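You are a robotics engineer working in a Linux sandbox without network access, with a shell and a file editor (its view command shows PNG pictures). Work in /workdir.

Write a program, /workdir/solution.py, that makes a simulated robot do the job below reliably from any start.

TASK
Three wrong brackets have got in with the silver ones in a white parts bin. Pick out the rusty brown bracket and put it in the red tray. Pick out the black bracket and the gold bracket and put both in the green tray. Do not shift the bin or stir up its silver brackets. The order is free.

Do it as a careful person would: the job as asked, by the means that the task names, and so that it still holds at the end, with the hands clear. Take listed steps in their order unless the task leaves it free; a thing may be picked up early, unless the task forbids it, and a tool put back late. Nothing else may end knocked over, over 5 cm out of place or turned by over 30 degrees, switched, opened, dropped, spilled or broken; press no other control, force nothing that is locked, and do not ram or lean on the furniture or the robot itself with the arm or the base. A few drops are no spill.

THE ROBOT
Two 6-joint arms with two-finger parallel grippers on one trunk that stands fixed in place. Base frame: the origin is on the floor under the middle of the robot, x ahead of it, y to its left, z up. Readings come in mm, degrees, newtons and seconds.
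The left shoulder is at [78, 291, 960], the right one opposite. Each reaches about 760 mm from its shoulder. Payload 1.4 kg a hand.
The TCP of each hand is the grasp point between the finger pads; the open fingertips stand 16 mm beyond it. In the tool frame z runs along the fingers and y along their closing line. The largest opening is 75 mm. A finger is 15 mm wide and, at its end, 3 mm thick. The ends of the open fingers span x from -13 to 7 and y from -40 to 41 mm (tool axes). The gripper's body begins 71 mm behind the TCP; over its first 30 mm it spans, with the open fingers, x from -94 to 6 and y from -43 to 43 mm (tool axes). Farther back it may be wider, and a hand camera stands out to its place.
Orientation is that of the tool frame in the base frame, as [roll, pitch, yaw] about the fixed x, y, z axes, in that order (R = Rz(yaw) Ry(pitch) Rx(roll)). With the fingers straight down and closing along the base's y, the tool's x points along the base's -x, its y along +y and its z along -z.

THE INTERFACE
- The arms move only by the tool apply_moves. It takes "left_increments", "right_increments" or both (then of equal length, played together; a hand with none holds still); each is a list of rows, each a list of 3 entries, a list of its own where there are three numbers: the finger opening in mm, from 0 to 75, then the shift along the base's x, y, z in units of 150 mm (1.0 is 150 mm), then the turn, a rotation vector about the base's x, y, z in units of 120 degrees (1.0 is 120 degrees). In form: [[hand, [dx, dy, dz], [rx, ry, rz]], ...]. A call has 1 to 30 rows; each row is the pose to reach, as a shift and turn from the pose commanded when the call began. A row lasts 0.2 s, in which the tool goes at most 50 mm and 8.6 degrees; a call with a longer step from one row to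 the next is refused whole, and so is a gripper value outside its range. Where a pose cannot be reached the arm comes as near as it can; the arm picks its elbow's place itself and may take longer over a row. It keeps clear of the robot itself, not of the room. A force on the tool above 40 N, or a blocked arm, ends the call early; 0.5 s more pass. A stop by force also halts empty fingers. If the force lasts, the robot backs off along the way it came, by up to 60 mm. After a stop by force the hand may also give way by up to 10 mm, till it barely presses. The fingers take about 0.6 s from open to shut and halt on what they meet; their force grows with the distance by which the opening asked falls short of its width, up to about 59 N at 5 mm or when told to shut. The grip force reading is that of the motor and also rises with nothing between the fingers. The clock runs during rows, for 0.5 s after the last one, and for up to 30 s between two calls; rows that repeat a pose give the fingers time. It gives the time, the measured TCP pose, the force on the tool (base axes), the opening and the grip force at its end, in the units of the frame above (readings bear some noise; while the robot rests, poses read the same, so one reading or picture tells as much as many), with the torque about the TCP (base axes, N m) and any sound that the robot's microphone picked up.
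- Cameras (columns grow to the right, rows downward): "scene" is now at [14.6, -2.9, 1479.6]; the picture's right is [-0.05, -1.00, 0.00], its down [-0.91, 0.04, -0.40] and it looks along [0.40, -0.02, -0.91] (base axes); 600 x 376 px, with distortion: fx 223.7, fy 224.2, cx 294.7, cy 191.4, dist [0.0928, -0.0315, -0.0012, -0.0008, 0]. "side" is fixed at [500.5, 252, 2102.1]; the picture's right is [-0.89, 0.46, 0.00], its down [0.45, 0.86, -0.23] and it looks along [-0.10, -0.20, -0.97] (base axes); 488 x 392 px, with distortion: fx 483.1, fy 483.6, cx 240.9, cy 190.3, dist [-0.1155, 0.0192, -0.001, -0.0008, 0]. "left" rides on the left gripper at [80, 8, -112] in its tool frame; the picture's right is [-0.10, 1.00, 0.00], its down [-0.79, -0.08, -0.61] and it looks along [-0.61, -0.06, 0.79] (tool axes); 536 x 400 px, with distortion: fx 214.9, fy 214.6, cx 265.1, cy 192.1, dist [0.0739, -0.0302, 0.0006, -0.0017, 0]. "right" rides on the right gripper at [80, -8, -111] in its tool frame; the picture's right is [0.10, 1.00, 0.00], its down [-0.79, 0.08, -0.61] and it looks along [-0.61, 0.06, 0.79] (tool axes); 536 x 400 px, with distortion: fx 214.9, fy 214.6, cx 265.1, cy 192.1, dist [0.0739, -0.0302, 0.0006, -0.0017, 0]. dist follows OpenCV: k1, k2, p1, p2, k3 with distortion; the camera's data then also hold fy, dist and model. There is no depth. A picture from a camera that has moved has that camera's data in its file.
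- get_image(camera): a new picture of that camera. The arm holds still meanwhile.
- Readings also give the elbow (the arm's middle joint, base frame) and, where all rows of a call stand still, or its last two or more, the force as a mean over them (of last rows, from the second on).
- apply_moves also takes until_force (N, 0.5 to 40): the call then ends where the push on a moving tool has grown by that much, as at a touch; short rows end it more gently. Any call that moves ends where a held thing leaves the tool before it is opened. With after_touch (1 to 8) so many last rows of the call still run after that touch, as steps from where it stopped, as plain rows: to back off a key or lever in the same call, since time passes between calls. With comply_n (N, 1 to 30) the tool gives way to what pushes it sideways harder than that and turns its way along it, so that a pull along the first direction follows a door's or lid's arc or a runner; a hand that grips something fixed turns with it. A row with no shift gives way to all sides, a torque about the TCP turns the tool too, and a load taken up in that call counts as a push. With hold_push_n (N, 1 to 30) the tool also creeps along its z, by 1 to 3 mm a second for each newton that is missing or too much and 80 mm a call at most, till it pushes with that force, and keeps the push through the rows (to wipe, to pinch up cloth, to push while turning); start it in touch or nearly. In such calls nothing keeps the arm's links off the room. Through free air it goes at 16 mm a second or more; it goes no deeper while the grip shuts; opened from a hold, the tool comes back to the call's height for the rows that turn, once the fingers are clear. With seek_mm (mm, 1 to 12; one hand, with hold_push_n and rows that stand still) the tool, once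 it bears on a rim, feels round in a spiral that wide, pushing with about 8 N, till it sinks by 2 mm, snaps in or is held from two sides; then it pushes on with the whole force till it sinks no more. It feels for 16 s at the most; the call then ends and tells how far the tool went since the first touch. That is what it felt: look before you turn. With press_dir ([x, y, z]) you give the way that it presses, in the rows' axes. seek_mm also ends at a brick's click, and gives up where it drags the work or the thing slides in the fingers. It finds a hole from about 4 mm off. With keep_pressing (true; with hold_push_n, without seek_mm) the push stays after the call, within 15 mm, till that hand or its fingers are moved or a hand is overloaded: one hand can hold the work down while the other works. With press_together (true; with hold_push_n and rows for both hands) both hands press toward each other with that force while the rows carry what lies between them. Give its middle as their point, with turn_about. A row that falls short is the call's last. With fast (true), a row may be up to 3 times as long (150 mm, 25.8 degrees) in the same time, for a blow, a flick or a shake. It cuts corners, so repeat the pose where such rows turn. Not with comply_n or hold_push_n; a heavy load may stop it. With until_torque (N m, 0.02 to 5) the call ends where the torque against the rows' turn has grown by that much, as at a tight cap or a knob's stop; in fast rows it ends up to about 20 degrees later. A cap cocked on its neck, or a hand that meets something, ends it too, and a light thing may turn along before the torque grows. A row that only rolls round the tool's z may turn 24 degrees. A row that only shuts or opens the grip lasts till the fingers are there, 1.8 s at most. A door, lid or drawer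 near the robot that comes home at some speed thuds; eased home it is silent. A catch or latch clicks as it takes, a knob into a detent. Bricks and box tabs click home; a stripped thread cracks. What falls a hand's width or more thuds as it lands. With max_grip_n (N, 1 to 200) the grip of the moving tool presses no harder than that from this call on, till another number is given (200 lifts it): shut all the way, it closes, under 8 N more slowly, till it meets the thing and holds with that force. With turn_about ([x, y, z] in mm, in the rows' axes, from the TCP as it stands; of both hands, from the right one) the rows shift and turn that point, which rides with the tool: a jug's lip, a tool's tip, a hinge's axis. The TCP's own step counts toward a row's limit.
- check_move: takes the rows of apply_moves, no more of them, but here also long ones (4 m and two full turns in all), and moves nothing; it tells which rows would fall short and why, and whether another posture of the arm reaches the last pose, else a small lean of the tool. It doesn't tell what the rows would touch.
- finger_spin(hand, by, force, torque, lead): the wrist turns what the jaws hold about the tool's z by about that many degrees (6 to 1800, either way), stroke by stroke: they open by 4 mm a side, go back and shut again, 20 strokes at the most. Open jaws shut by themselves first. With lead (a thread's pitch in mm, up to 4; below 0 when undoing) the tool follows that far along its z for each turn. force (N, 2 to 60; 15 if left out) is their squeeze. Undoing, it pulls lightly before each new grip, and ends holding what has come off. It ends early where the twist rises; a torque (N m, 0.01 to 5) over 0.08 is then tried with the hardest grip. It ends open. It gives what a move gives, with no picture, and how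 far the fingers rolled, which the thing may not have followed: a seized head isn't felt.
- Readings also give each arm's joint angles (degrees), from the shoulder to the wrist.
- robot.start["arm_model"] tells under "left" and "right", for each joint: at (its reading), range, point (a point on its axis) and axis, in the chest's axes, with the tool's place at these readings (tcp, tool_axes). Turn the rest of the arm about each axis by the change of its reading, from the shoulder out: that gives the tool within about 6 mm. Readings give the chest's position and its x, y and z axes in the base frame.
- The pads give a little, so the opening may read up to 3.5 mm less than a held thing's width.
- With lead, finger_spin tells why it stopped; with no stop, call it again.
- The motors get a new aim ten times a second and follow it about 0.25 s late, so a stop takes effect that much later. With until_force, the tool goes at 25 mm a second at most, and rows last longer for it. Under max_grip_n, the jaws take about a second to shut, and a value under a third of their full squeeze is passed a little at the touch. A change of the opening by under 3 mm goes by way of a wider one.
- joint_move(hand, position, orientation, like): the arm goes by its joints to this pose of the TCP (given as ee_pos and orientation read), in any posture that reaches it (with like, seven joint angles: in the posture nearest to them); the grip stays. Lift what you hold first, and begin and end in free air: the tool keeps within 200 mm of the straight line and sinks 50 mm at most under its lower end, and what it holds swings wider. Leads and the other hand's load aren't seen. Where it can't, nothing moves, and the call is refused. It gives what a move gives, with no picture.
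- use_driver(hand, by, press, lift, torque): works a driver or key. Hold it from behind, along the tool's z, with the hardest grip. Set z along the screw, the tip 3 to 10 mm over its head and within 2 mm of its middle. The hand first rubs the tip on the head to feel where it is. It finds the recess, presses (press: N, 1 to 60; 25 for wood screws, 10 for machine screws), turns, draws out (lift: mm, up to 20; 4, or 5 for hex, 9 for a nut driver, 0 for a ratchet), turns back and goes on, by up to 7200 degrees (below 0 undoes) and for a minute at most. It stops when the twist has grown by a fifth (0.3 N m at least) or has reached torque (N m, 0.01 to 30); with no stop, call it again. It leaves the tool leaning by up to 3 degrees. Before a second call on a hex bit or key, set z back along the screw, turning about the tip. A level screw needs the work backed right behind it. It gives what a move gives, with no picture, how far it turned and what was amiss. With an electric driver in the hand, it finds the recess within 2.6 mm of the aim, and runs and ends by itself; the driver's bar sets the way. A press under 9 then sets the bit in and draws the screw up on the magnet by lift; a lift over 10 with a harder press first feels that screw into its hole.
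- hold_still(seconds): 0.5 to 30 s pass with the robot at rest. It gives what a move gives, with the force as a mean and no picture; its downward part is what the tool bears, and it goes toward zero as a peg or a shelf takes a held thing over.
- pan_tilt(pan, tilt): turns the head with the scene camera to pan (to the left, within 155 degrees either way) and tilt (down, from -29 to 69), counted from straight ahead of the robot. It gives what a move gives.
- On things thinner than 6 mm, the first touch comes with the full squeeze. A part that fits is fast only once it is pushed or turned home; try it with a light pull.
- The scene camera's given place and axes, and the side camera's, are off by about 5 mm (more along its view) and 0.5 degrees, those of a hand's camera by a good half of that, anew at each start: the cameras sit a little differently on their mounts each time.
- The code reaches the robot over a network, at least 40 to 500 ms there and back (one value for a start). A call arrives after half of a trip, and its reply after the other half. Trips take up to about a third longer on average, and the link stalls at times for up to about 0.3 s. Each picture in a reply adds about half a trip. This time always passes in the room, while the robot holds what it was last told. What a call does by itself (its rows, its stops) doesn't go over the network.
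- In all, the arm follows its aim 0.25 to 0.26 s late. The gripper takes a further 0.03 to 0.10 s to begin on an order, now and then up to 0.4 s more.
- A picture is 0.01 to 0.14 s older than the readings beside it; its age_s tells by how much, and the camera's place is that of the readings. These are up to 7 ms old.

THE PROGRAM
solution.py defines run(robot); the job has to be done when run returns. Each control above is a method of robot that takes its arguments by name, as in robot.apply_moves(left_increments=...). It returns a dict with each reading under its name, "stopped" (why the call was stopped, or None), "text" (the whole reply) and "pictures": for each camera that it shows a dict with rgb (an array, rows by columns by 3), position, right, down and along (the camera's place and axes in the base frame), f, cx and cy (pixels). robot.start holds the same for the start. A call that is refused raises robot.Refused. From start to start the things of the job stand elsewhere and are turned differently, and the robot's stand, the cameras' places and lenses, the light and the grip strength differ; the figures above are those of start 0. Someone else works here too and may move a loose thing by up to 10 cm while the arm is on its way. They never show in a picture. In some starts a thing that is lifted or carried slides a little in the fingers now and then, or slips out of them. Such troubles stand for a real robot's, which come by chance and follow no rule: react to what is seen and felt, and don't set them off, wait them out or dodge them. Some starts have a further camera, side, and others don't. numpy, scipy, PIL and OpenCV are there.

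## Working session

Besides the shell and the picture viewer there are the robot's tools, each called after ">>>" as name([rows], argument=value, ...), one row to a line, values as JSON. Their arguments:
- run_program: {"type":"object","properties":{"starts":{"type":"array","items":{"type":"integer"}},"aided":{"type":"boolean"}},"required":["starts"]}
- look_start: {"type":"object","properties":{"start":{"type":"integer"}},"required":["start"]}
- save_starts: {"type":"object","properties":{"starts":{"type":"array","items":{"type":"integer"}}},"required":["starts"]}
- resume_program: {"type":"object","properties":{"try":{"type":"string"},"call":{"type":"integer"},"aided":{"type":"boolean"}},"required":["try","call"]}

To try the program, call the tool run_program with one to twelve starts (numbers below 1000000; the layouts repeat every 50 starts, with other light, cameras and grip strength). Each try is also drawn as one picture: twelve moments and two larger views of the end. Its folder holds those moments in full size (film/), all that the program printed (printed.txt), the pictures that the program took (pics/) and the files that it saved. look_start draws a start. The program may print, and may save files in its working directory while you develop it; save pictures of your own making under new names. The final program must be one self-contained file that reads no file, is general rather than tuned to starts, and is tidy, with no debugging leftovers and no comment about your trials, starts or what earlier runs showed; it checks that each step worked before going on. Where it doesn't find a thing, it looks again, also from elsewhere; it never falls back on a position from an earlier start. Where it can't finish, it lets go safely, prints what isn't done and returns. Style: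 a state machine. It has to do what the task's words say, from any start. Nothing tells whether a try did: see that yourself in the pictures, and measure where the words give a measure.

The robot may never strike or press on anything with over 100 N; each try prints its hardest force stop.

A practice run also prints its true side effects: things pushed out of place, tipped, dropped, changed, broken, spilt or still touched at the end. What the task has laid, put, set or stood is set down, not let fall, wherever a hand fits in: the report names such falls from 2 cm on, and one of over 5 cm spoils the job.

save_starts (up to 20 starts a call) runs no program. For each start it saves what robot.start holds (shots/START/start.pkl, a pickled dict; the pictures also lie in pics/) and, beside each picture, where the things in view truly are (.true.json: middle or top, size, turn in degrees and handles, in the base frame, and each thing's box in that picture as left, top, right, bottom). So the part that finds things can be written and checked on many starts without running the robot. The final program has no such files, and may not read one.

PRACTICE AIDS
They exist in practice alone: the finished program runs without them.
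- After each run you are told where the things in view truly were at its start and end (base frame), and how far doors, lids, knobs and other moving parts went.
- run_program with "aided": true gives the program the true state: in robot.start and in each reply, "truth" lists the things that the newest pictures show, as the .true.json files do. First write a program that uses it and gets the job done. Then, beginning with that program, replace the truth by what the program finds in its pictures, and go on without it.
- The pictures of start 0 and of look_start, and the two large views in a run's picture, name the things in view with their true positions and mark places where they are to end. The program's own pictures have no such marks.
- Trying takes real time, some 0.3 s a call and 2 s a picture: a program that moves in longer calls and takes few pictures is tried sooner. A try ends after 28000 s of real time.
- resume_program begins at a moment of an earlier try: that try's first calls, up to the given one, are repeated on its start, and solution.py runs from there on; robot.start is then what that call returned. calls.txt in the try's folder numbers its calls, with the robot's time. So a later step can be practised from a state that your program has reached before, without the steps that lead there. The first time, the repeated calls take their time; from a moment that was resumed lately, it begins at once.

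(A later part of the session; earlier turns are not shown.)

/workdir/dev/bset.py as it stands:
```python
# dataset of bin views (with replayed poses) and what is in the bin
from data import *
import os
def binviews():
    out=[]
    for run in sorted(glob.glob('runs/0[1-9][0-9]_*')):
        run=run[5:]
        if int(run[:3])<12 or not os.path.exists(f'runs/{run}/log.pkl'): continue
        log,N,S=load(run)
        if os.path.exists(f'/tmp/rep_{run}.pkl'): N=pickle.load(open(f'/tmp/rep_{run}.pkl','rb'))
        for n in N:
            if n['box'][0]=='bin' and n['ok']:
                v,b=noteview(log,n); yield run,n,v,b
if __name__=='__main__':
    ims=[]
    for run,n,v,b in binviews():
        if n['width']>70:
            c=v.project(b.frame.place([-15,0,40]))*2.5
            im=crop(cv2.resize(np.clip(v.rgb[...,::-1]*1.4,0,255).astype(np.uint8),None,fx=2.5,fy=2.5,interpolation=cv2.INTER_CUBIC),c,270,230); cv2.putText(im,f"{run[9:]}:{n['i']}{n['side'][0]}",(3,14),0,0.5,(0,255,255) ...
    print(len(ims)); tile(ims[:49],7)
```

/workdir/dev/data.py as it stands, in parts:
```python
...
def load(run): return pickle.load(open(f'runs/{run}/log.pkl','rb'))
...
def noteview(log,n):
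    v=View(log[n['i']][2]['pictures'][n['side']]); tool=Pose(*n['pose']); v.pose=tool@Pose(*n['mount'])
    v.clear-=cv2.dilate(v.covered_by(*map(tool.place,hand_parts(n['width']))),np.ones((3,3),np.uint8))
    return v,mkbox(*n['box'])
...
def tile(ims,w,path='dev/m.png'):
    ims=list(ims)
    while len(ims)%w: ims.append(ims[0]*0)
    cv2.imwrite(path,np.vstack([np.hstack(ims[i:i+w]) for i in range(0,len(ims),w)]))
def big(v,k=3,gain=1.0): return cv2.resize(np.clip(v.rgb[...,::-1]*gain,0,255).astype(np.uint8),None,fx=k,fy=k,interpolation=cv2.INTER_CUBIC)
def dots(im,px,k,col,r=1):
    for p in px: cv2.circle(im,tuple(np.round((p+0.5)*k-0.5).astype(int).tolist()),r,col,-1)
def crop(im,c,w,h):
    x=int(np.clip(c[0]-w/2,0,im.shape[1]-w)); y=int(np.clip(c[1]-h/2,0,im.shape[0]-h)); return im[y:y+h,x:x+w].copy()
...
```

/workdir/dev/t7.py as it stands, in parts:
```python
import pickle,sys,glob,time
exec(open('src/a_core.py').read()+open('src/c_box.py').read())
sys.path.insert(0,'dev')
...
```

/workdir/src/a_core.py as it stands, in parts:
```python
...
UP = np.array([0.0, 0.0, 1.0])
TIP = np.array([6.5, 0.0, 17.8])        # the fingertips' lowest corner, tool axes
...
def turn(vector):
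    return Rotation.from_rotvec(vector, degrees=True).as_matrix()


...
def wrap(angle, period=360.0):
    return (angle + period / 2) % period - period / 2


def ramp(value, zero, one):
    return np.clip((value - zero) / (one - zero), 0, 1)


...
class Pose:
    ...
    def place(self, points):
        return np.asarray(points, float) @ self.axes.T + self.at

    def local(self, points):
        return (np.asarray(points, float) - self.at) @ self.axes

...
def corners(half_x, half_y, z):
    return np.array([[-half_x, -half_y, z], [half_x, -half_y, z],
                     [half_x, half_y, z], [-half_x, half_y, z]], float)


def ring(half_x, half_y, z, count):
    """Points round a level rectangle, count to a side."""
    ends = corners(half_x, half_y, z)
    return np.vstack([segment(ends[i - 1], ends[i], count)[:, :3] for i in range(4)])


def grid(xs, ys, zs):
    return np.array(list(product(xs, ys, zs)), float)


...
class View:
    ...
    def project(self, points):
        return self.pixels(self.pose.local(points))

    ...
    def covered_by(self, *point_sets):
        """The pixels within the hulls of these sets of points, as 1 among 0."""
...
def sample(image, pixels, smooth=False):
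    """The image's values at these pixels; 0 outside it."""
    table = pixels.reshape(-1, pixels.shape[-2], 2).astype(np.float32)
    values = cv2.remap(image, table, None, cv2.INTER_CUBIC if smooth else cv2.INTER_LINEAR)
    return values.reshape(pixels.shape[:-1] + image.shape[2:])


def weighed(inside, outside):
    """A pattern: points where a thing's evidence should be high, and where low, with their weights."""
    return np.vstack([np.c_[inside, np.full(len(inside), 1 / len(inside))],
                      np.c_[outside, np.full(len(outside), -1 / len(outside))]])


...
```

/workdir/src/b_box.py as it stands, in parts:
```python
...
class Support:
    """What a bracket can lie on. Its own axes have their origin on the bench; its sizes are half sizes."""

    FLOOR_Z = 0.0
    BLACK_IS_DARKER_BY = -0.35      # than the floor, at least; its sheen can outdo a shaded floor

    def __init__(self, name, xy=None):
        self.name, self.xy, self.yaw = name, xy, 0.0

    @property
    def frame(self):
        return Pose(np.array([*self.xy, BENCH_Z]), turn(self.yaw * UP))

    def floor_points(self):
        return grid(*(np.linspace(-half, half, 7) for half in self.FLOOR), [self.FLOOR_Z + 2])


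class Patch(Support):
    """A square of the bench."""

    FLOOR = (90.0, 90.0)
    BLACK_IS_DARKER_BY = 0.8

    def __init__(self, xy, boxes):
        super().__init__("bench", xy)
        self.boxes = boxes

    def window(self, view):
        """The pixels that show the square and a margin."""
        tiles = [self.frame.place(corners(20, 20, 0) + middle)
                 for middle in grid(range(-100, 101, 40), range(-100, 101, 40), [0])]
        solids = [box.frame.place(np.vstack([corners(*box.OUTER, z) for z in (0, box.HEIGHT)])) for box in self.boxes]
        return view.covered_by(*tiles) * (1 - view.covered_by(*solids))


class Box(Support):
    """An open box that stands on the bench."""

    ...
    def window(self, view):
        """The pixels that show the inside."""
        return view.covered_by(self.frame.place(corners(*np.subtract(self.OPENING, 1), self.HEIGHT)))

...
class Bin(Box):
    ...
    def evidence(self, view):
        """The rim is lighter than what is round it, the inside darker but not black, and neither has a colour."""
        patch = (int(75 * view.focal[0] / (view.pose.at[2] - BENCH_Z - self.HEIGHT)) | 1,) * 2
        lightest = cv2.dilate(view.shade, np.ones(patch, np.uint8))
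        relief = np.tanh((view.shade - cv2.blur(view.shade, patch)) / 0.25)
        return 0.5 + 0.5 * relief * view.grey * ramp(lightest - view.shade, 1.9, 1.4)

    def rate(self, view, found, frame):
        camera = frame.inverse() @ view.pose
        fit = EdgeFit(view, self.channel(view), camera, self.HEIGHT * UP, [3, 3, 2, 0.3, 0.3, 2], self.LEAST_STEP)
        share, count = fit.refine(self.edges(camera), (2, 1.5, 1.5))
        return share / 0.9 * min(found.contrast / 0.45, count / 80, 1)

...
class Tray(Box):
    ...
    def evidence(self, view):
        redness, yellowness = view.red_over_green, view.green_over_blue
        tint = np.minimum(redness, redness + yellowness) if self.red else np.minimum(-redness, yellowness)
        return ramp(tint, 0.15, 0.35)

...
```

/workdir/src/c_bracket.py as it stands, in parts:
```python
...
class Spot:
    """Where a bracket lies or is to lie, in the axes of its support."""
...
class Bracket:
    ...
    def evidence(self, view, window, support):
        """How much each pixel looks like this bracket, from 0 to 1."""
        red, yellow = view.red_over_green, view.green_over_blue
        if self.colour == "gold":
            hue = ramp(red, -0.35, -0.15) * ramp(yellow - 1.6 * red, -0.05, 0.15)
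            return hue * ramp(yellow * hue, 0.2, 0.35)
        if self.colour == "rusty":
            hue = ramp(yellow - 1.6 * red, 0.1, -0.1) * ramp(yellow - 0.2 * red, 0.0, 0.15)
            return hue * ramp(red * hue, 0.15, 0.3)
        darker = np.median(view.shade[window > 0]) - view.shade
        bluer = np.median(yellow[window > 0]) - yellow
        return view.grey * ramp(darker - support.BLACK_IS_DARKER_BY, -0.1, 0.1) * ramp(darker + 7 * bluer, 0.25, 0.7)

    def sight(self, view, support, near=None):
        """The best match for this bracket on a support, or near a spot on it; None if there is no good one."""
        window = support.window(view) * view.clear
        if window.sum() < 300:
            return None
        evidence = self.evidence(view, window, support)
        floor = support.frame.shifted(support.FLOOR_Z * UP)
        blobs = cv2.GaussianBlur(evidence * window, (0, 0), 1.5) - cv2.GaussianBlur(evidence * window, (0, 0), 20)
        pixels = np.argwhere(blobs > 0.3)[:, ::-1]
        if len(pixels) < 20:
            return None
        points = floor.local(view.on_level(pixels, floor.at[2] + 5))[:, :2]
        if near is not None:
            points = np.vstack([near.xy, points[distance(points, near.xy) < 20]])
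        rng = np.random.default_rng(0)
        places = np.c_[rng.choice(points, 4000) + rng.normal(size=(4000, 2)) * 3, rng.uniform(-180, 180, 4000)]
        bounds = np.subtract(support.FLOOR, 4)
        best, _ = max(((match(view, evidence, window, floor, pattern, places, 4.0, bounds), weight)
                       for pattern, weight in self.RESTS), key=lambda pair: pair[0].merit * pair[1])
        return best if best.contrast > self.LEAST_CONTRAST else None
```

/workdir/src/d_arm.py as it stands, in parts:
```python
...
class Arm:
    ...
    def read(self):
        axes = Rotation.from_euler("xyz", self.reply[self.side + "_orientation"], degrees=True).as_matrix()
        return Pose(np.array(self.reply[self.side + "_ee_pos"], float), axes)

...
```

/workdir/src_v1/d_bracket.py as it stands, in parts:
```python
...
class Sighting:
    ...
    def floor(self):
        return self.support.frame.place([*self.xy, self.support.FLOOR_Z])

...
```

View /workdir/dev/m.png

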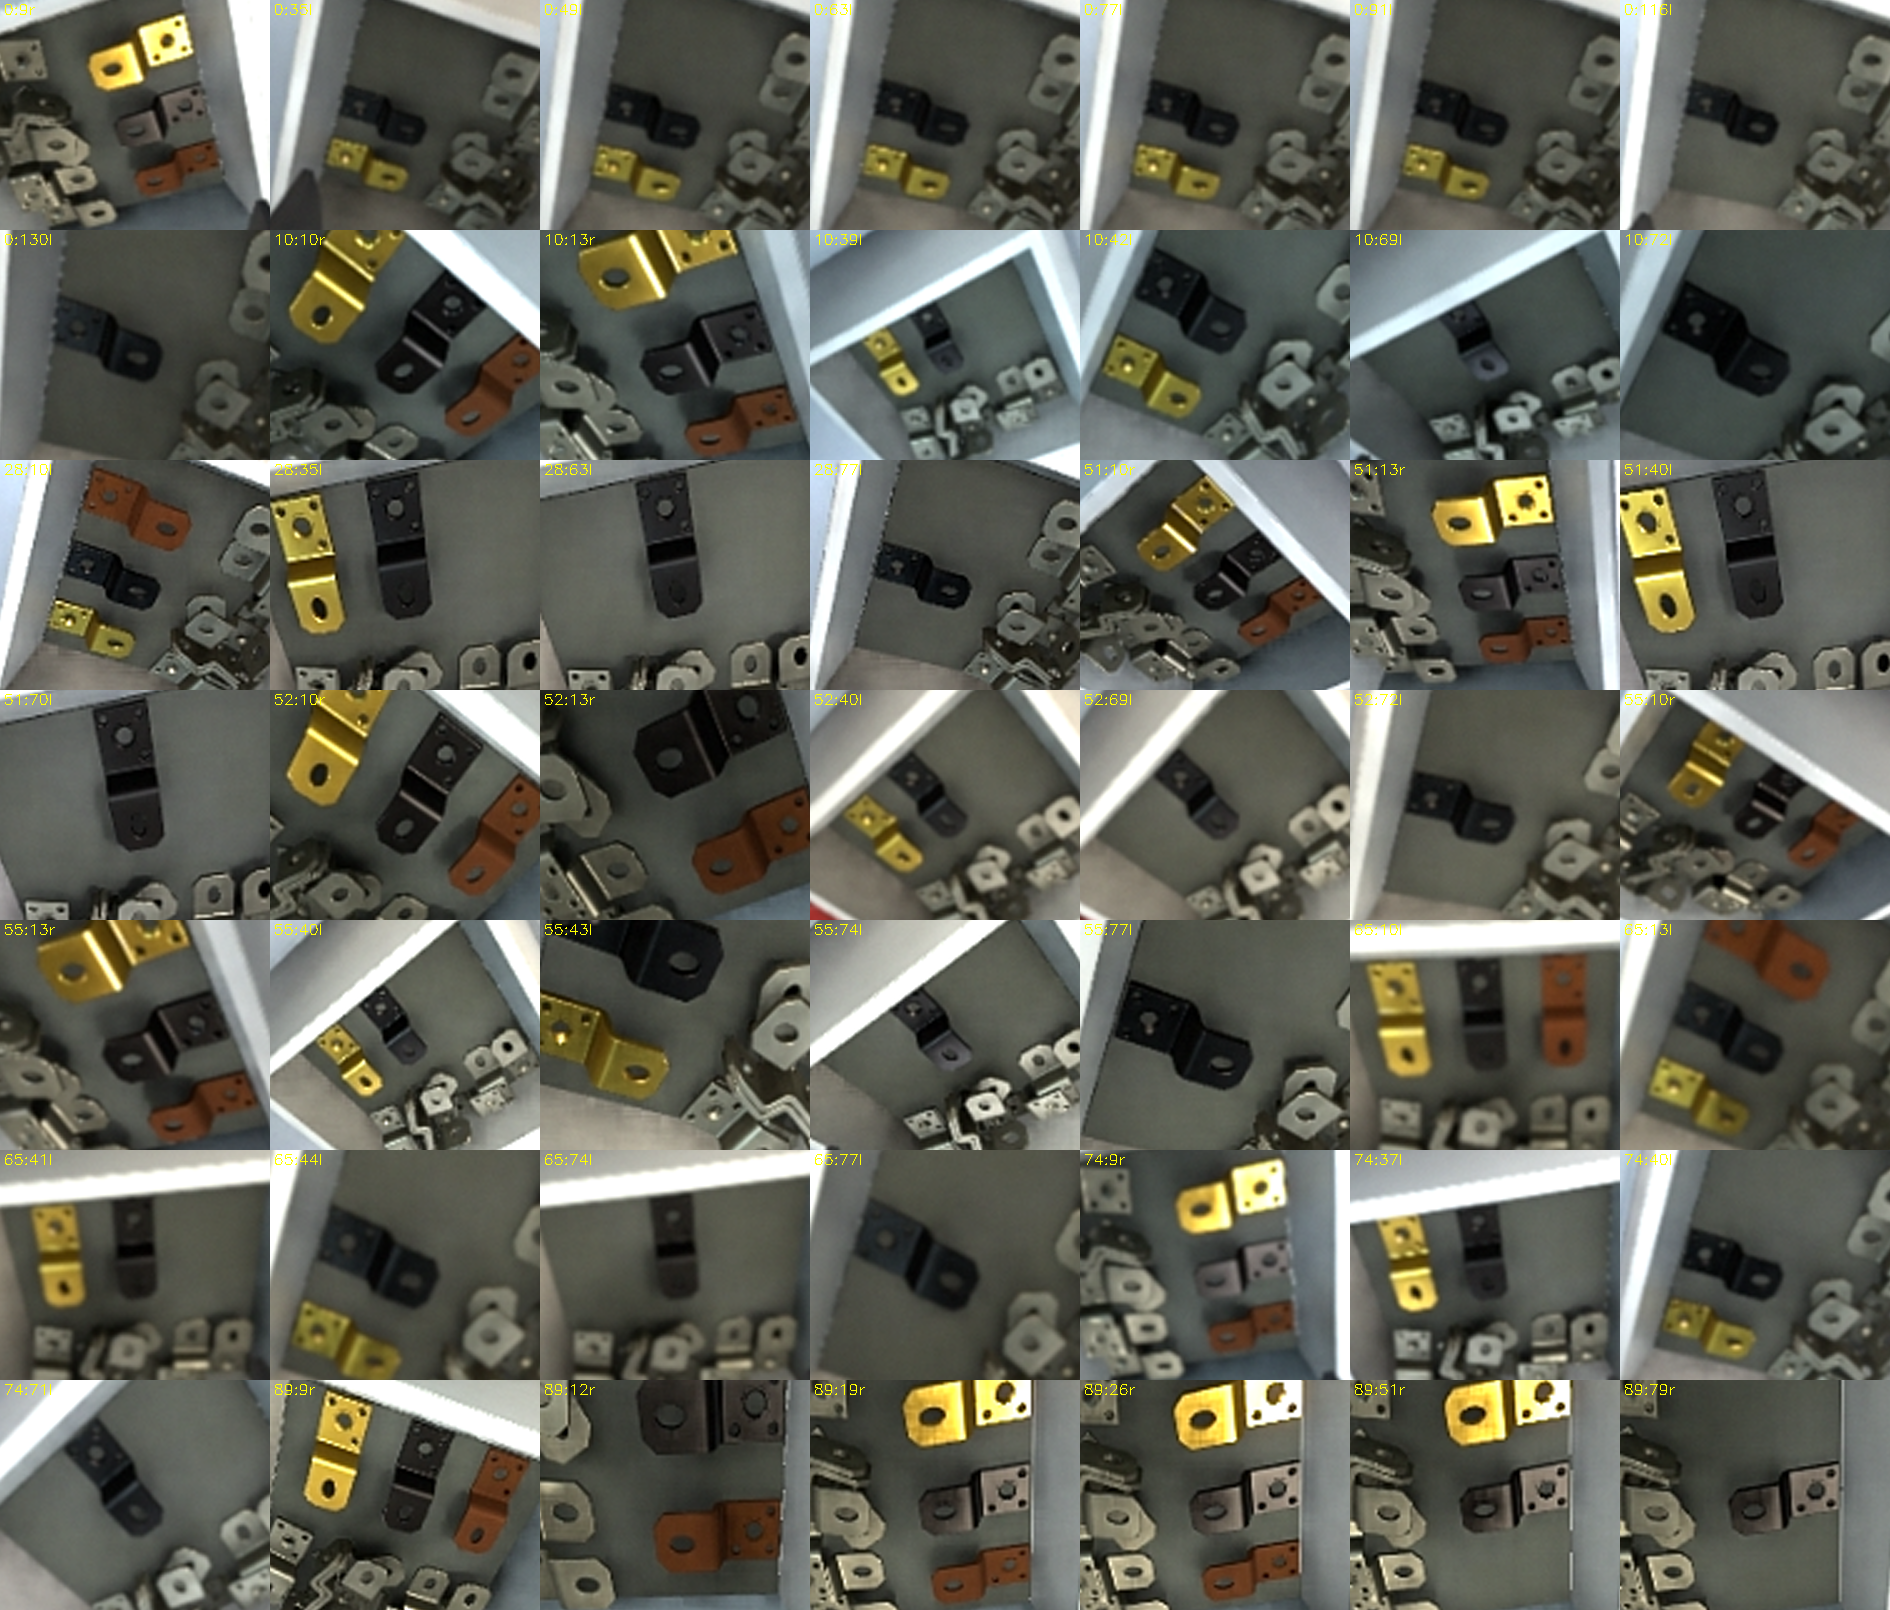

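```bash
cd /workdir; export PYTHONPATH=$PYTHONPATH:dev; cat > dev/t23.py <<'E'
from bset import *
import matplotlib; matplotlib.use('Agg'); import matplotlib.pyplot as plt
E
python -c "import matplotlib" 2>&1; cat > dev/t23.py <<'E'
from bset import *
pat=Bracket.RESTS[0][0]; ins=pat[pat[:,3]>0][:,:3]*[0.92,0.8,1]
D={k:[] for k in('black','floor','silver','wall','rusty')}; rows=[]
for run,n,v,b in binviews():
    if n['tag']=='black' and n['holding']: continue
    w=b.window(v)*v.clear
    if w.sum()<2000: continue
    F=np.dstack([v.shade,v.red_over_green-v.green_over_blue,v.red_over_green+v.green_over_blue]).astype(np.float32)
    F=cv2.GaussianBlur(F,(0,0),0.7)
    fl=v.covered_by(b.frame.place(corners(*b.FLOOR,b.FLOOR_Z)))*w
    ref=np.median(F[fl>0],axis=0)
    def get(P):
        px=v.project(b.frame.place(P))[None]; ok=sample(w.astype(np.float32),px)[0]>0.99
        return (sample(F,px)[0]-ref)[ok]
    bl=get(ins@turn(180*UP)*1+[-24,0,40]) 
    bl2=get(ins+[-24,0,40])
    bl=min(bl,bl2,key=lambda a:-np.median(a[:,1]) if len(a) else 9)
    if len(bl)<10: continue
    D['black'].append(bl); D['floor'].append(get(grid(range(-38,0,4),[-14,13,-40,40],[40]))); D['silver'].append(get(grid(range(10,38,3),range(-38,39,6),[46]))); D['wall'].append(get(ring(47,51,53,20)))
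    if n['tag']=='rusty': D['rusty'].append(get(ins+[-24,27,40]))
    rows.append((run,n['i'],n['side'],np.percentile(bl,[20,50,80],axis=0).T.round(2).tolist()))
for r in sorted(rows,key=lambda r:r[3][1][0])[:14]+sorted(rows,key=lambda r:-r[3][0][1])[:10]: print(r)
im=np.full((700,1400,3),255,np.uint8)
for k,col in (('silver',(160,160,160)),('floor',(0,180,0)),('wall',(255,120,0)),('rusty',(0,120,255)),('black',(0,0,0))):
    A=np.vstack(D[k]); A=A[np.random.permutation(len(A))[:4000]]
    for a in A:
        cv2.circle(im,(int(350+a[0]*200),int(550-a[1]*800)),1,col,-1); cv2.circle(im,(int(1050+a[2]*600),int(550-a[1]*800)),1,col,-1)
for y in (0,.1,.2,.3,.4): cv2.line(im,(0,int(550-y*800)),(1400,int(550-y*800)),(0,0,255),1)
for x in (-1,-.5,0,.5,1): cv2.line(im,(int(350+x*200),0),(int(350+x*200),700),(0,0,255),1)
for x in (-.4,-.2,0,.2,.4): cv2.line(im,(int(1050+x*600),0),(int(1050+x*600),700),(0,0,255),1)
cv2.imwrite('dev/m.png',im)
E
python dev/t23.py
```

```text
Traceback (most recent call last):
  File "<string>", line 1, in <module>
    import matplotlib
ModuleNotFoundError: No module named 'matplotlib'
('012_start28', 77, 'left', [[-1.4, -1.13, -0.83], [0.0, 0.06, 0.11], [-0.32, -0.26, -0.19]])
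('013_start51', 77, 'left', [[-1.57, -1.48, -0.63], [0.0, 0.15, 0.22], [-0.05, 0.01, 0.1]])
('013_start74', 40, 'left', [[-1.5, -1.06, -0.31], [0.0, 0.04, 0.09], [-0.17, -0.05, -0.04]])
('012_start0', 116, 'left', [[-1.2, -1.02, -0.71], [0.01, 0.05, 0.09], [-0.2, -0.18, -0.09]])
('012_start0', 130, 'left', [[-1.13, -0.87, -0.51], [0.01, 0.05, 0.08], [-0.26, -0.24, -0.14]])
('012_start0', 49, 'left', [[-1.1, -0.94, -0.84], [0.02, 0.05, 0.09], [-0.23, -0.21, -0.14]])
('012_start10', 42, 'left', [[-0.99, -0.86, -0.68], [0.02, 0.06, 0.1], [-0.2, -0.15, -0.11]])
('013_start65', 13, 'left', [[-0.99, -0.83, -0.6], [0.02, 0.05, 0.09], [-0.29, -0.23, -0.15]])
('013_start65', 55, 'left', [[-1.54, -1.1, -0.97], [0.02, 0.13, 0.19], [-0.0, 0.05, 0.11]])
('012_start0', 35, 'left', [[-0.95, -0.83, -0.62], [0.03, 0.06, 0.08], [-0.24, -0.17, -0.14]])
('012_start0', 91, 'left', [[-1.09, -0.87, -0.33], [0.03, 0.07, 0.15], [-0.18, -0.07, -0.03]])
('012_start10', 51, 'left', [[-0.85, -0.77, -0.45], [0.03, 0.08, 0.09], [-0.15, -0.09, -0.08]])
('013_start65', 44, 'left', [[-1.14, -0.96, -0.67], [0.03, 0.06, 0.09], [-0.28, -0.23, -0.15]])
('012_start0', 14, 'right', [[-0.72, -0.08, 0.03], [0.04, 0.14, 0.18], [-0.17, -0.14, -0.13]])
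('013_start65', 22, 'left', [[-0.5, 0.22, 0.44], [0.08, 0.13, 0.16], [-0.24, -0.2, -0.15]])
('012_start0', 18, 'right', [[-0.76, 0.2, 0.32], [0.14, 0.16, 0.18], [-0.23, -0.21, -0.17]])
('012_start28', 19, 'left', [[-0.66, 0.12, 0.4], [0.1, 0.16, 0.17], [-0.28, -0.2, -0.14]])
('013_start74', 9, 'right', [[-0.27, 0.06, 0.23], [0.13, 0.14, 0.15], [-0.02, -0.01, 0.01]])
('013_start52', 22, 'right', [[-0.03, 0.03, 0.16], [0.14, 0.17, 0.18], [-0.21, -0.2, -0.19]])
('012_start28', 17, 'left', [[-0.74, -0.03, 0.29], [0.11, 0.15, 0.17], [-0.24, -0.16, -0.14]])
('013_start65', 20, 'left', [[-0.66, -0.03, 0.26], [0.12, 0.17, 0.18], [-0.2, -0.15, -0.13]])
('013_start52', 20, 'right', [[-0.36, -0.06, 0.03], [0.11, 0.15, 0.17], [-0.19, -0.18, -0.14]])
('012_start0', 14, 'right', [[-0.72, -0.08, 0.03], [0.04, 0.14, 0.18], [-0.17, -0.14, -0.13]])
('012_start28', 15, 'left', [[-0.7, -0.08, 0.07], [0.1, 0.12, 0.17], [-0.19, -0.13, -0.1]])
numpy/_core/fromnumeric.py:3860: RuntimeWarning: Mean of empty slice.
  return _methods._mean(a, axis=axis, dtype=dtype,
numpy/_core/_methods.py:136: RuntimeWarning: invalid value encountered in divide
  ret = um.true_divide(
```

View /workdir/dev/m.png

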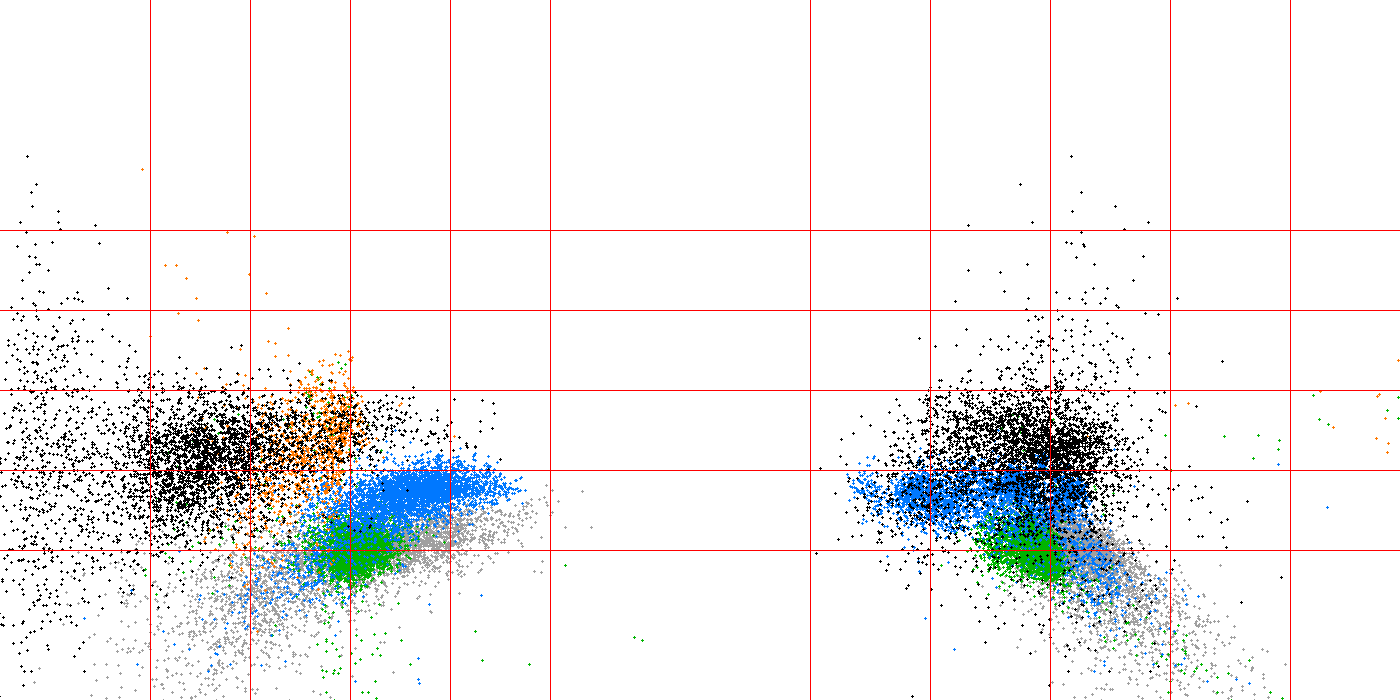

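```bash
cd /workdir; export PYTHONPATH=$PYTHONPATH:dev; cat > dev/t24.py <<'E'
from data import *
import os
ims=[]
for run in sorted(glob.glob('runs/01[23]_*')):
    run=run[5:]; log,N,S=load(run); N=pickle.load(open(f'/tmp/rep_{run}.pkl','rb'))
    for s in S:
        if 'tray' in s['support'][0] and s['i']<135 and s['colour']!='rusty' and s['found']:
            n=[n for n in N if n['i']==s['i']][0]; v,b=noteview(log,n); w=b.window(v)*v.clear
            c=v.project(b.frame.place([0,0,4]))*2.5
            g=lambda x:crop(cv2.resize(np.dstack([np.clip(x,0,255).astype(np.uint8)]*3) if x.ndim==2 else np.clip(x,0,255).astype(np.uint8),None,fx=2.5,fy=2.5,interpolation=cv2.INTER_CUBIC),c,230,260)
            if s['colour']=='black':
                tint=np.minimum(-v.red_over_green,v.green_over_blue); lin=v.rgb[...,1]-v.rgb[...,0]
                ims+=[g(v.rgb[...,::-1]*1.3),g(128*tint/np.median(tint[w>0])),g(128*lin/np.median(lin[w>0])),g(128*v.rgb[...,1]/np.median(v.rgb[...,1][w>0]))]
tile(ims,8)
E
python dev/t24.py
```

```text
(no output)
```

View /workdir/dev/m.png

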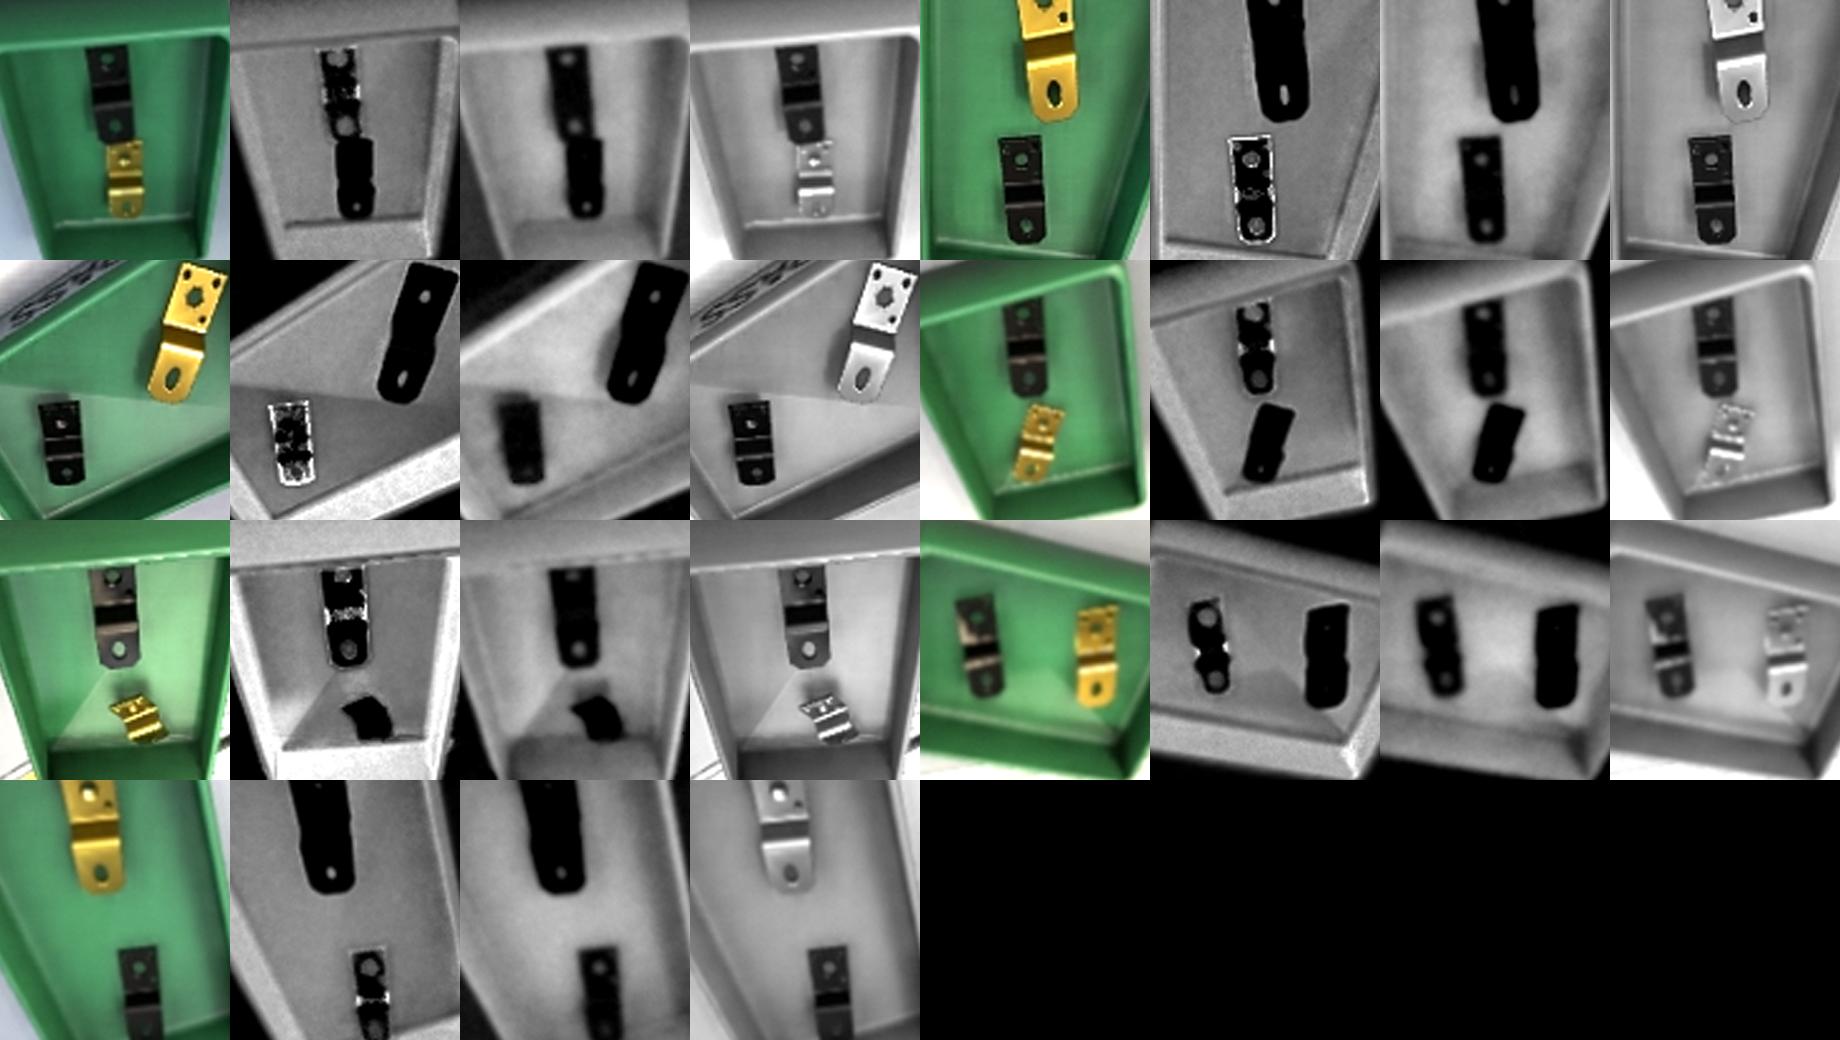

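```bash
cd /workdir; export PYTHONPATH=$PYTHONPATH:dev; python - <<'E'
s=open('src/b_box.py').read()
s=s.replace("    BLACK_IS_DARKER_BY = -0.35      # than the floor, at least; its sheen can outdo a shaded floor\n","")
s=s.replace("    BLACK_IS_DARKER_BY = 0.8\n","")
s=s.replace('''        return view.covered_by(*tiles) * (1 - view.covered_by(*solids))
''','''        return view.covered_by(*tiles) * (1 - view.covered_by(*solids))

    def blackness(self, view, floor):
        return view.grey * ramp(excess(view.shade, floor), -0.7, -1.0)
''')
s=s.replace('''    def rate(self, view, found, frame):
        camera =''','''    def blackness(self, view, floor):
        """Black steel is darker than the floor or, where it shines, pinker; silver is greener."""
        red, yellow = view.red_over_green, view.green_over_blue
        return (ramp(excess(red - yellow - 0.11 * view.shade, floor), 0.055, 0.105)
                * ramp(excess(red + yellow, floor), 0.4, 0.25))

    def rate(self, view, found, frame):
        camera =''')
s=s.replace('''    def rate(self, view, found, frame):
        return found.contrast / 0.5''','''    def blackness(self, view, floor):
        chroma = np.log(np.ptp(view.rgb, axis=2) + 1)
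        return ramp(excess(chroma, floor), -0.55, -1.0) * ramp(excess(view.shade, floor), 0.2, -0.1)

    def rate(self, view, found, frame):
        return found.contrast / 0.5''')
open('src/b_box.py','w').write(s)
s=open('src/a_core.py').read()
s=s.replace('''def weighed(inside''','''def excess(image, region):
    """By how much each pixel lies over what is usual in a region."""
    return image - np.median(image[region > 0])


def weighed(inside''')
open('src/a_core.py','w').write(s)
s=open('src/c_bracket.py').read()
i=s.index("        darker = np.median"); j=s.index("    def sight(")
s=s[:i]+'''        floor = window * view.covered_by(support.frame.place(corners(*support.FLOOR, support.FLOOR_Z)))
        return support.blackness(view, floor if floor.sum() > 100 else window)

'''+s[j:]
open('src/c_bracket.py','w').write(s)
E
cat > dev/t25.py <<'E'
# sight of each colour in every located view: present (error against the known spot) and absent (contrast)
from data import *
import os
Bracket.LEAST_CONTRAST=0.0
HOME={'rusty':27,'black':0,'gold':-27}; colours=sys.argv[1].split(','); P=[];A=[]
for run in sys.argv[2:]:
    log,N,S=load(run)
    if os.path.exists(f'/tmp/rep_{run}.pkl'): N=pickle.load(open(f'/tmp/rep_{run}.pkl','rb'))
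    gone=set(); placed=set(); last=None
    for n in N:
        if n['holding']: gone.add(n['tag'])
        if last and last['holding'] and not n['holding']: placed.add(last['tag'])
        last=n
        if not n['ok'] or n['holding']: continue
        v,b=noteview(log,n); tip=b.frame.local(Pose(*n['pose']).place(TIP))[2]-b.FLOOR_Z
        if tip<8: continue
        for c in colours:
            isbin=b.name=='bin'
            there=c not in gone if isbin else c in placed and (c=='rusty')==b.red
            if isbin and there and c!=n['tag'] and n['width']<70: continue
            if not there and n['width']<70 and isbin: continue
            f=Bracket(c,None).sight(v,b); con=f.contrast if f else 0
            if there:
                e=(min((f.xy*k-[-24,HOME[c]] for k in (1,-1)),key=np.linalg.norm) if isbin else np.zeros(2)) if f else np.array([99,99]); dy=wrap(f.yaw,180) if f and isbin else 0
                P.append((c,b.name,con,abs(e[1]),abs(e[0]) if f and f.whole else 0,abs(dy)))
                if con<0.65 or abs(e[1])>2 or abs(dy)>6 or (f.whole and abs(e[0])>3): print('there ',run,n['i'],c,b.name,'%.2f'%con,e,'%.0f'%dy,f and f.whole,'tip %.0f'%tip)
            else:
                A.append((c,b.name,con))
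                if con>0.35: print('absent',run,n['i'],c,b.name,'%.2f'%con,f.xy)
for k in sorted(set(p[:2] for p in P)):
    a=np.array([p[2:] for p in P if p[:2]==k]); print('THERE',k,len(a),'contrast min %.2f p10 %.2f mean %.2f'%(a[:,0].min(),np.percentile(a[:,0],10),a[:,0].mean()),'err across, along, yaw mean',a[:,1:].mean(0),'max',a[:,1:].max(0))
for k in sorted(set(p[:2] for p in A)):
    a=np.array([p[2] for p in A if p[:2]==k]); print('ABSENT',k,len(a),'max %.2f'%a.max())
E
(python dev/t25.py black 012_start0 012_start10 012_start28 013_start51 > /tmp/a.txt 2>&1 & python dev/t25.py black 013_start52 013_start55 013_start65 013_start74 013_start89 > /tmp/b.txt 2>&1; wait); cat /tmp/a.txt /tmp/b.txt
```

```text
there  012_start0 9 black bin 0.65 [-0.4 -0. ] 2 True tip 67
absent 012_start0 31 black red tray 0.56 [43.6 29. ]
there  012_start0 35 black bin 0.62 [-1.1  0.2] -8 True tip 68
there  012_start0 49 black bin 0.62 [-1.6 -0.2] 4 True tip 73
there  012_start0 130 black bin 0.66 [-0.4  0.2] -11 True tip 75
absent 012_start10 35 black red tray 0.55 [-43.2  29. ]
there  012_start10 75 black bin 0.77 [ 4.3 -0.1] 0 True tip 69
absent 013_start51 35 black red tray 0.51 [ 44. -25.]
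THERE ('black', 'bin') 40 contrast min 0.62 p10 0.68 mean 0.81 err across, along, yaw mean [0.6 0.5 2.2] max [ 1.8  4.3 11.1]
THERE ('black', 'green tray') 3 contrast min 0.93 p10 0.93 mean 0.95 err across, along, yaw mean [0. 0. 0.] max [0. 0. 0.]
ABSENT ('black', 'green tray') 4 max 0.24
ABSENT ('black', 'red tray') 4 max 0.56
absent 013_start52 35 black red tray 0.47 [44.  23.4]
there  013_start52 75 black bin 0.78 [ 5.1 -0. ] -4 True tip 72
absent 013_start55 35 black red tray 0.51 [44.  28.6]
absent 013_start65 38 black red tray 0.45 [ 44.  -27.8]
absent 013_start74 33 black red tray 0.48 [32.6 29. ]
absent 013_start74 68 black green tray 0.48 [43.2 28.7]
there  013_start89 19 black bin 0.63 [ 1.9 -0.3] 15 True tip 68
there  013_start89 26 black bin 0.54 [ 2.4 -0.4] 11 True tip 65
absent 013_start89 48 black red tray 0.54 [44.  26.8]
there  013_start89 51 black bin 0.64 [ 1.4 -0.6] -4 True tip 69
absent 013_start89 76 black green tray 0.50 [ 44.  -27.2]
there  013_start89 79 black bin 0.67 [0.8 0.4] 12 True tip 72
absent 013_start89 106 black green tray 0.36 [ 44.  -28.6]
THERE ('black', 'bin') 40 contrast min 0.54 p10 0.67 mean 0.80 err across, along, yaw mean [0.4 0.5 2.5] max [ 1.3  5.1 14.9]
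THERE ('black', 'green tray') 4 contrast min 0.85 p10 0.86 mean 0.90 err across, along, yaw mean [0. 0. 0.] max [0. 0. 0.]
ABSENT ('black', 'green tray') 6 max 0.50
ABSENT ('black', 'red tray') 5 max 0.54
```

```bash
cd /workdir; export PYTHONPATH=$PYTHONPATH:dev; cat > dev/t15.py <<'E'
from data import *
import os
Bracket.LEAST_CONTRAST=0
ims=[]; c=sys.argv[1]
for a in sys.argv[2:]:
    run,i=a.split(':'); log,N,S=load(run)
    if os.path.exists(f'/tmp/rep_{run}.pkl'): N=pickle.load(open(f'/tmp/rep_{run}.pkl','rb'))
    n=[n for n in N if n['i']==int(i)][0]; v,b=noteview(log,n); w=b.window(v)*v.clear
    br=Bracket(c,None); f=br.sight(v,b)
    ctr=v.project(b.frame.place([*(f.xy if f else (0,0)),b.FLOOR_Z]))*4
    im=big(v,4,1.5); ev=cv2.resize((np.dstack([br.evidence(v,w,b)*(0.4+0.6*w)]*3)*255).astype(np.uint8),None,fx=4,fy=4)
    if f:
        pat=Bracket.RESTS[0][0]; px=v.project(Spot(b,f.xy,f.yaw).frame.place(pat[:,:3]))
        dots(ev,px[pat[:,3]>0],4,(0,200,0),2); dots(ev,px[pat[:,3]<0],4,(0,0,255),2); cv2.putText(im,'%.2f'%f.contrast,(int(ctr[0])-150,int(ctr[1])-130),0,0.8,(0,255,255),2)
    ims+=[crop(im,ctr,320,320),crop(ev,ctr,320,320)]
tile(ims,6)
E
python dev/t15.py black 012_start0:9 012_start0:35 012_start0:130 013_start89:19 013_start89:26 013_start89:79 013_start52:75 012_start10:75 013_start65:77
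```

```text
(no output)
```

View /workdir/dev/m.png

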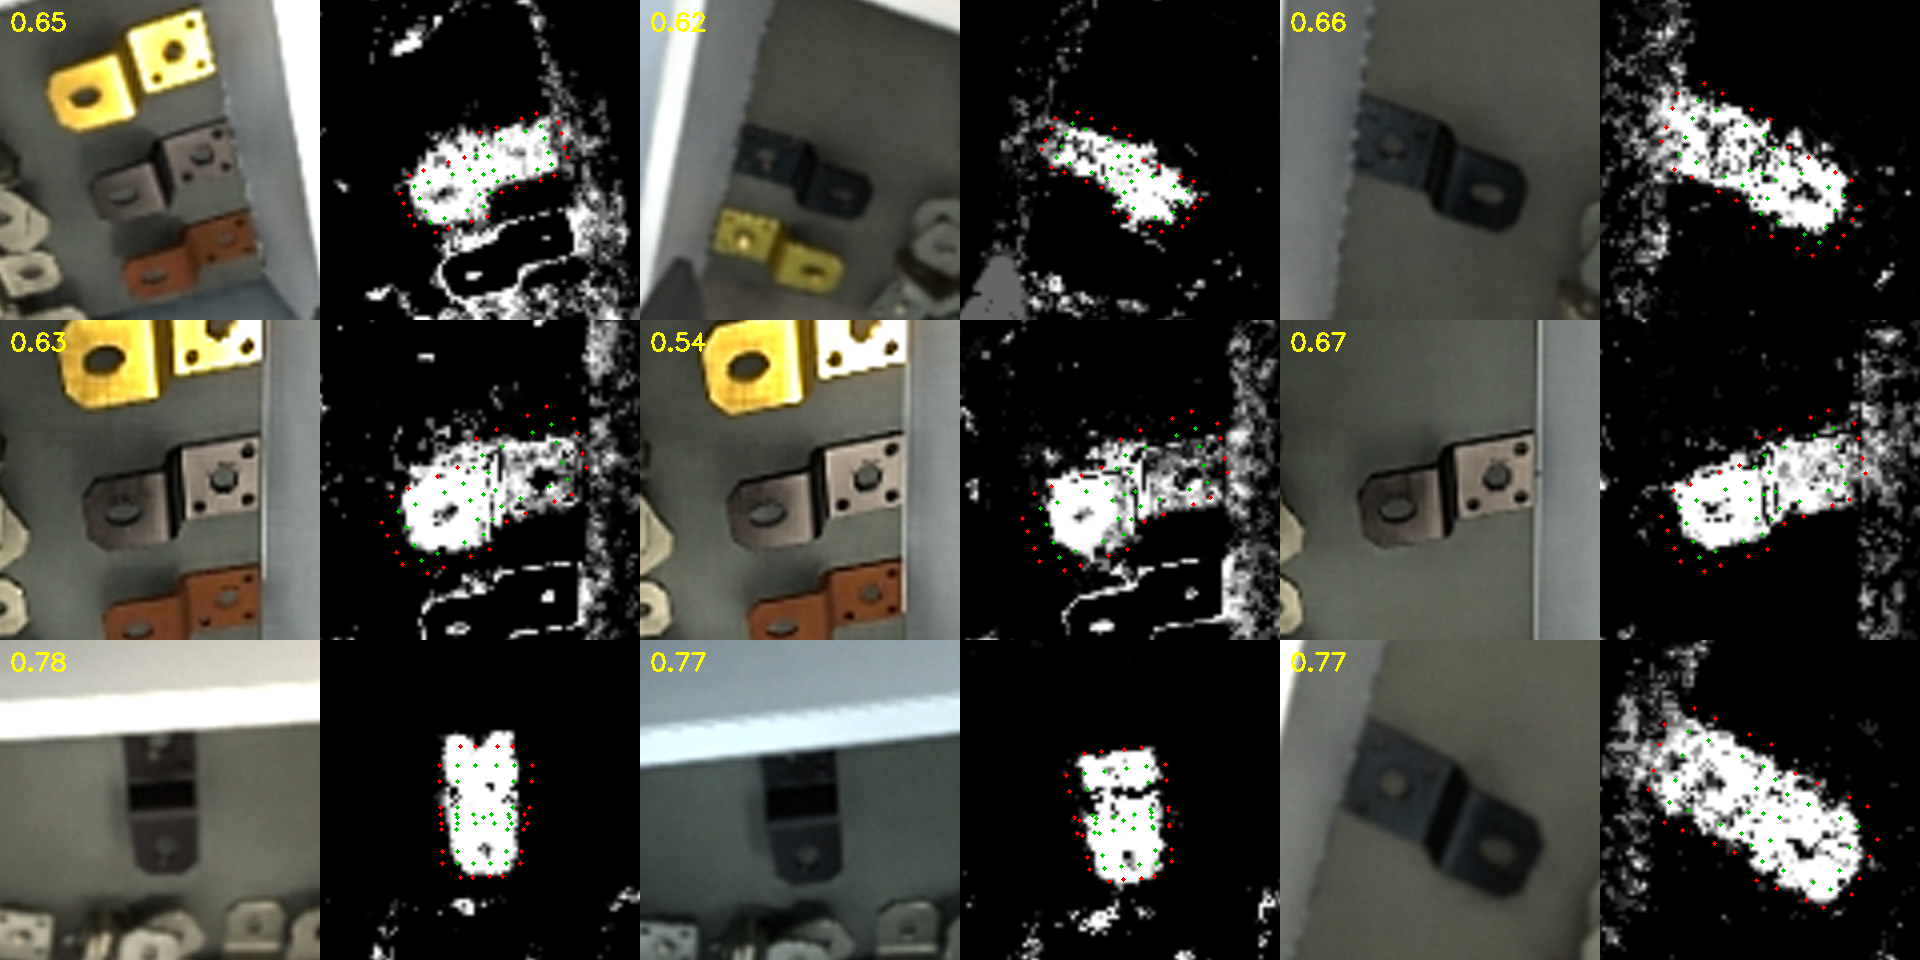

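```bash
cd /workdir; export PYTHONPATH=$PYTHONPATH:dev; python - <<'E'
s=open('src/b_box.py').read()
s=s.replace('''        red, yellow = view.red_over_green, view.green_over_blue
        return (ramp(excess(red - yellow - 0.11 * view.shade, floor), 0.055, 0.105)
                * ramp(excess(red + yellow, floor), 0.4, 0.25))
''','''        red, yellow = view.red_over_green, view.green_over_blue
        pinker = excess(cv2.GaussianBlur(red - yellow, (0, 0), 0.8), floor)
        needed = np.interp(excess(view.shade, floor), [-1, -0.55, -0.35, 0.2, 0.6], [-0.06, -0.01, 0.085, 0.1, 0.125])
        return ramp(pinker - needed, -0.02, 0.02) * ramp(excess(red + yellow, floor), 0.4, 0.25)
''')
s=s.replace('''        chroma = np.log(np.ptp(view.rgb, axis=2) + 1)
        return ramp(excess(chroma, floor), -0.55, -1.0) * ramp(excess(view.shade, floor), 0.2, -0.1)
''','''        """Darker than the floor, with little of its colour, and grey at heart, unlike a shaded wall."""
        chroma = np.log(np.ptp(view.rgb, axis=2) + 1)
        return (ramp(excess(view.shade, floor), 0.2, -0.1) * ramp(excess(chroma, floor), -0.55, -1.0)
                * cv2.dilate(view.grey, np.ones((7, 7), np.uint8)))
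''')
open('src/b_box.py','w').write(s)
E
(python dev/t25.py black 012_start0 012_start10 012_start28 013_start51 > /tmp/a.txt 2>&1 & python dev/t25.py black 013_start52 013_start55 013_start65 013_start74 013_start89 > /tmp/b.txt 2>&1; wait); cat /tmp/a.txt /tmp/b.txt
```

```text
there  012_start0 9 black bin 0.72 [ 0.8 -0.3] 18 True tip 67
there  012_start0 121 black bin 0.81 [4.9 0.7] -3 True tip 30
there  012_start0 130 black bin 0.76 [1.5 0.6] -14 True tip 75
there  012_start0 135 black bin 0.81 [4.8 0.9] -5 True tip 34
there  012_start10 75 black bin 0.81 [ 4.4 -0. ] -1 True tip 69
THERE ('black', 'bin') 40 contrast min 0.72 p10 0.78 mean 0.86 err across, along, yaw mean [0.6 0.8 2.3] max [ 1.9  4.9 17.7]
THERE ('black', 'green tray') 3 contrast min 0.92 p10 0.92 mean 0.94 err across, along, yaw mean [0. 0. 0.] max [0. 0. 0.]
ABSENT ('black', 'green tray') 4 max 0.11
ABSENT ('black', 'red tray') 4 max 0.00
there  013_start52 75 black bin 0.80 [ 5.3 -0. ] -1 True tip 72
there  013_start65 82 black bin 0.80 [ 4.7 -0.4] 1 True tip 31
there  013_start89 12 black bin 0.87 [1.4 1.1] 9 False tip 68
there  013_start89 19 black bin 0.69 [1.4 0.1] 15 True tip 68
there  013_start89 26 black bin 0.57 [2.3 0.3] 12 True tip 65
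there  013_start89 51 black bin 0.72 [1.7 0.3] 10 True tip 69
absent 013_start89 76 black green tray 0.36 [ 42.7 -28.4]
there  013_start89 79 black bin 0.68 [0.2 0.4] 11 True tip 72
THERE ('black', 'bin') 40 contrast min 0.57 p10 0.79 mean 0.85 err across, along, yaw mean [0.4 0.7 2.5] max [ 1.1  5.3 15.4]
THERE ('black', 'green tray') 4 contrast min 0.85 p10 0.86 mean 0.90 err across, along, yaw mean [0. 0. 0.] max [0. 0. 0.]
ABSENT ('black', 'green tray') 6 max 0.36
ABSENT ('black', 'red tray') 5 max 0.34
```

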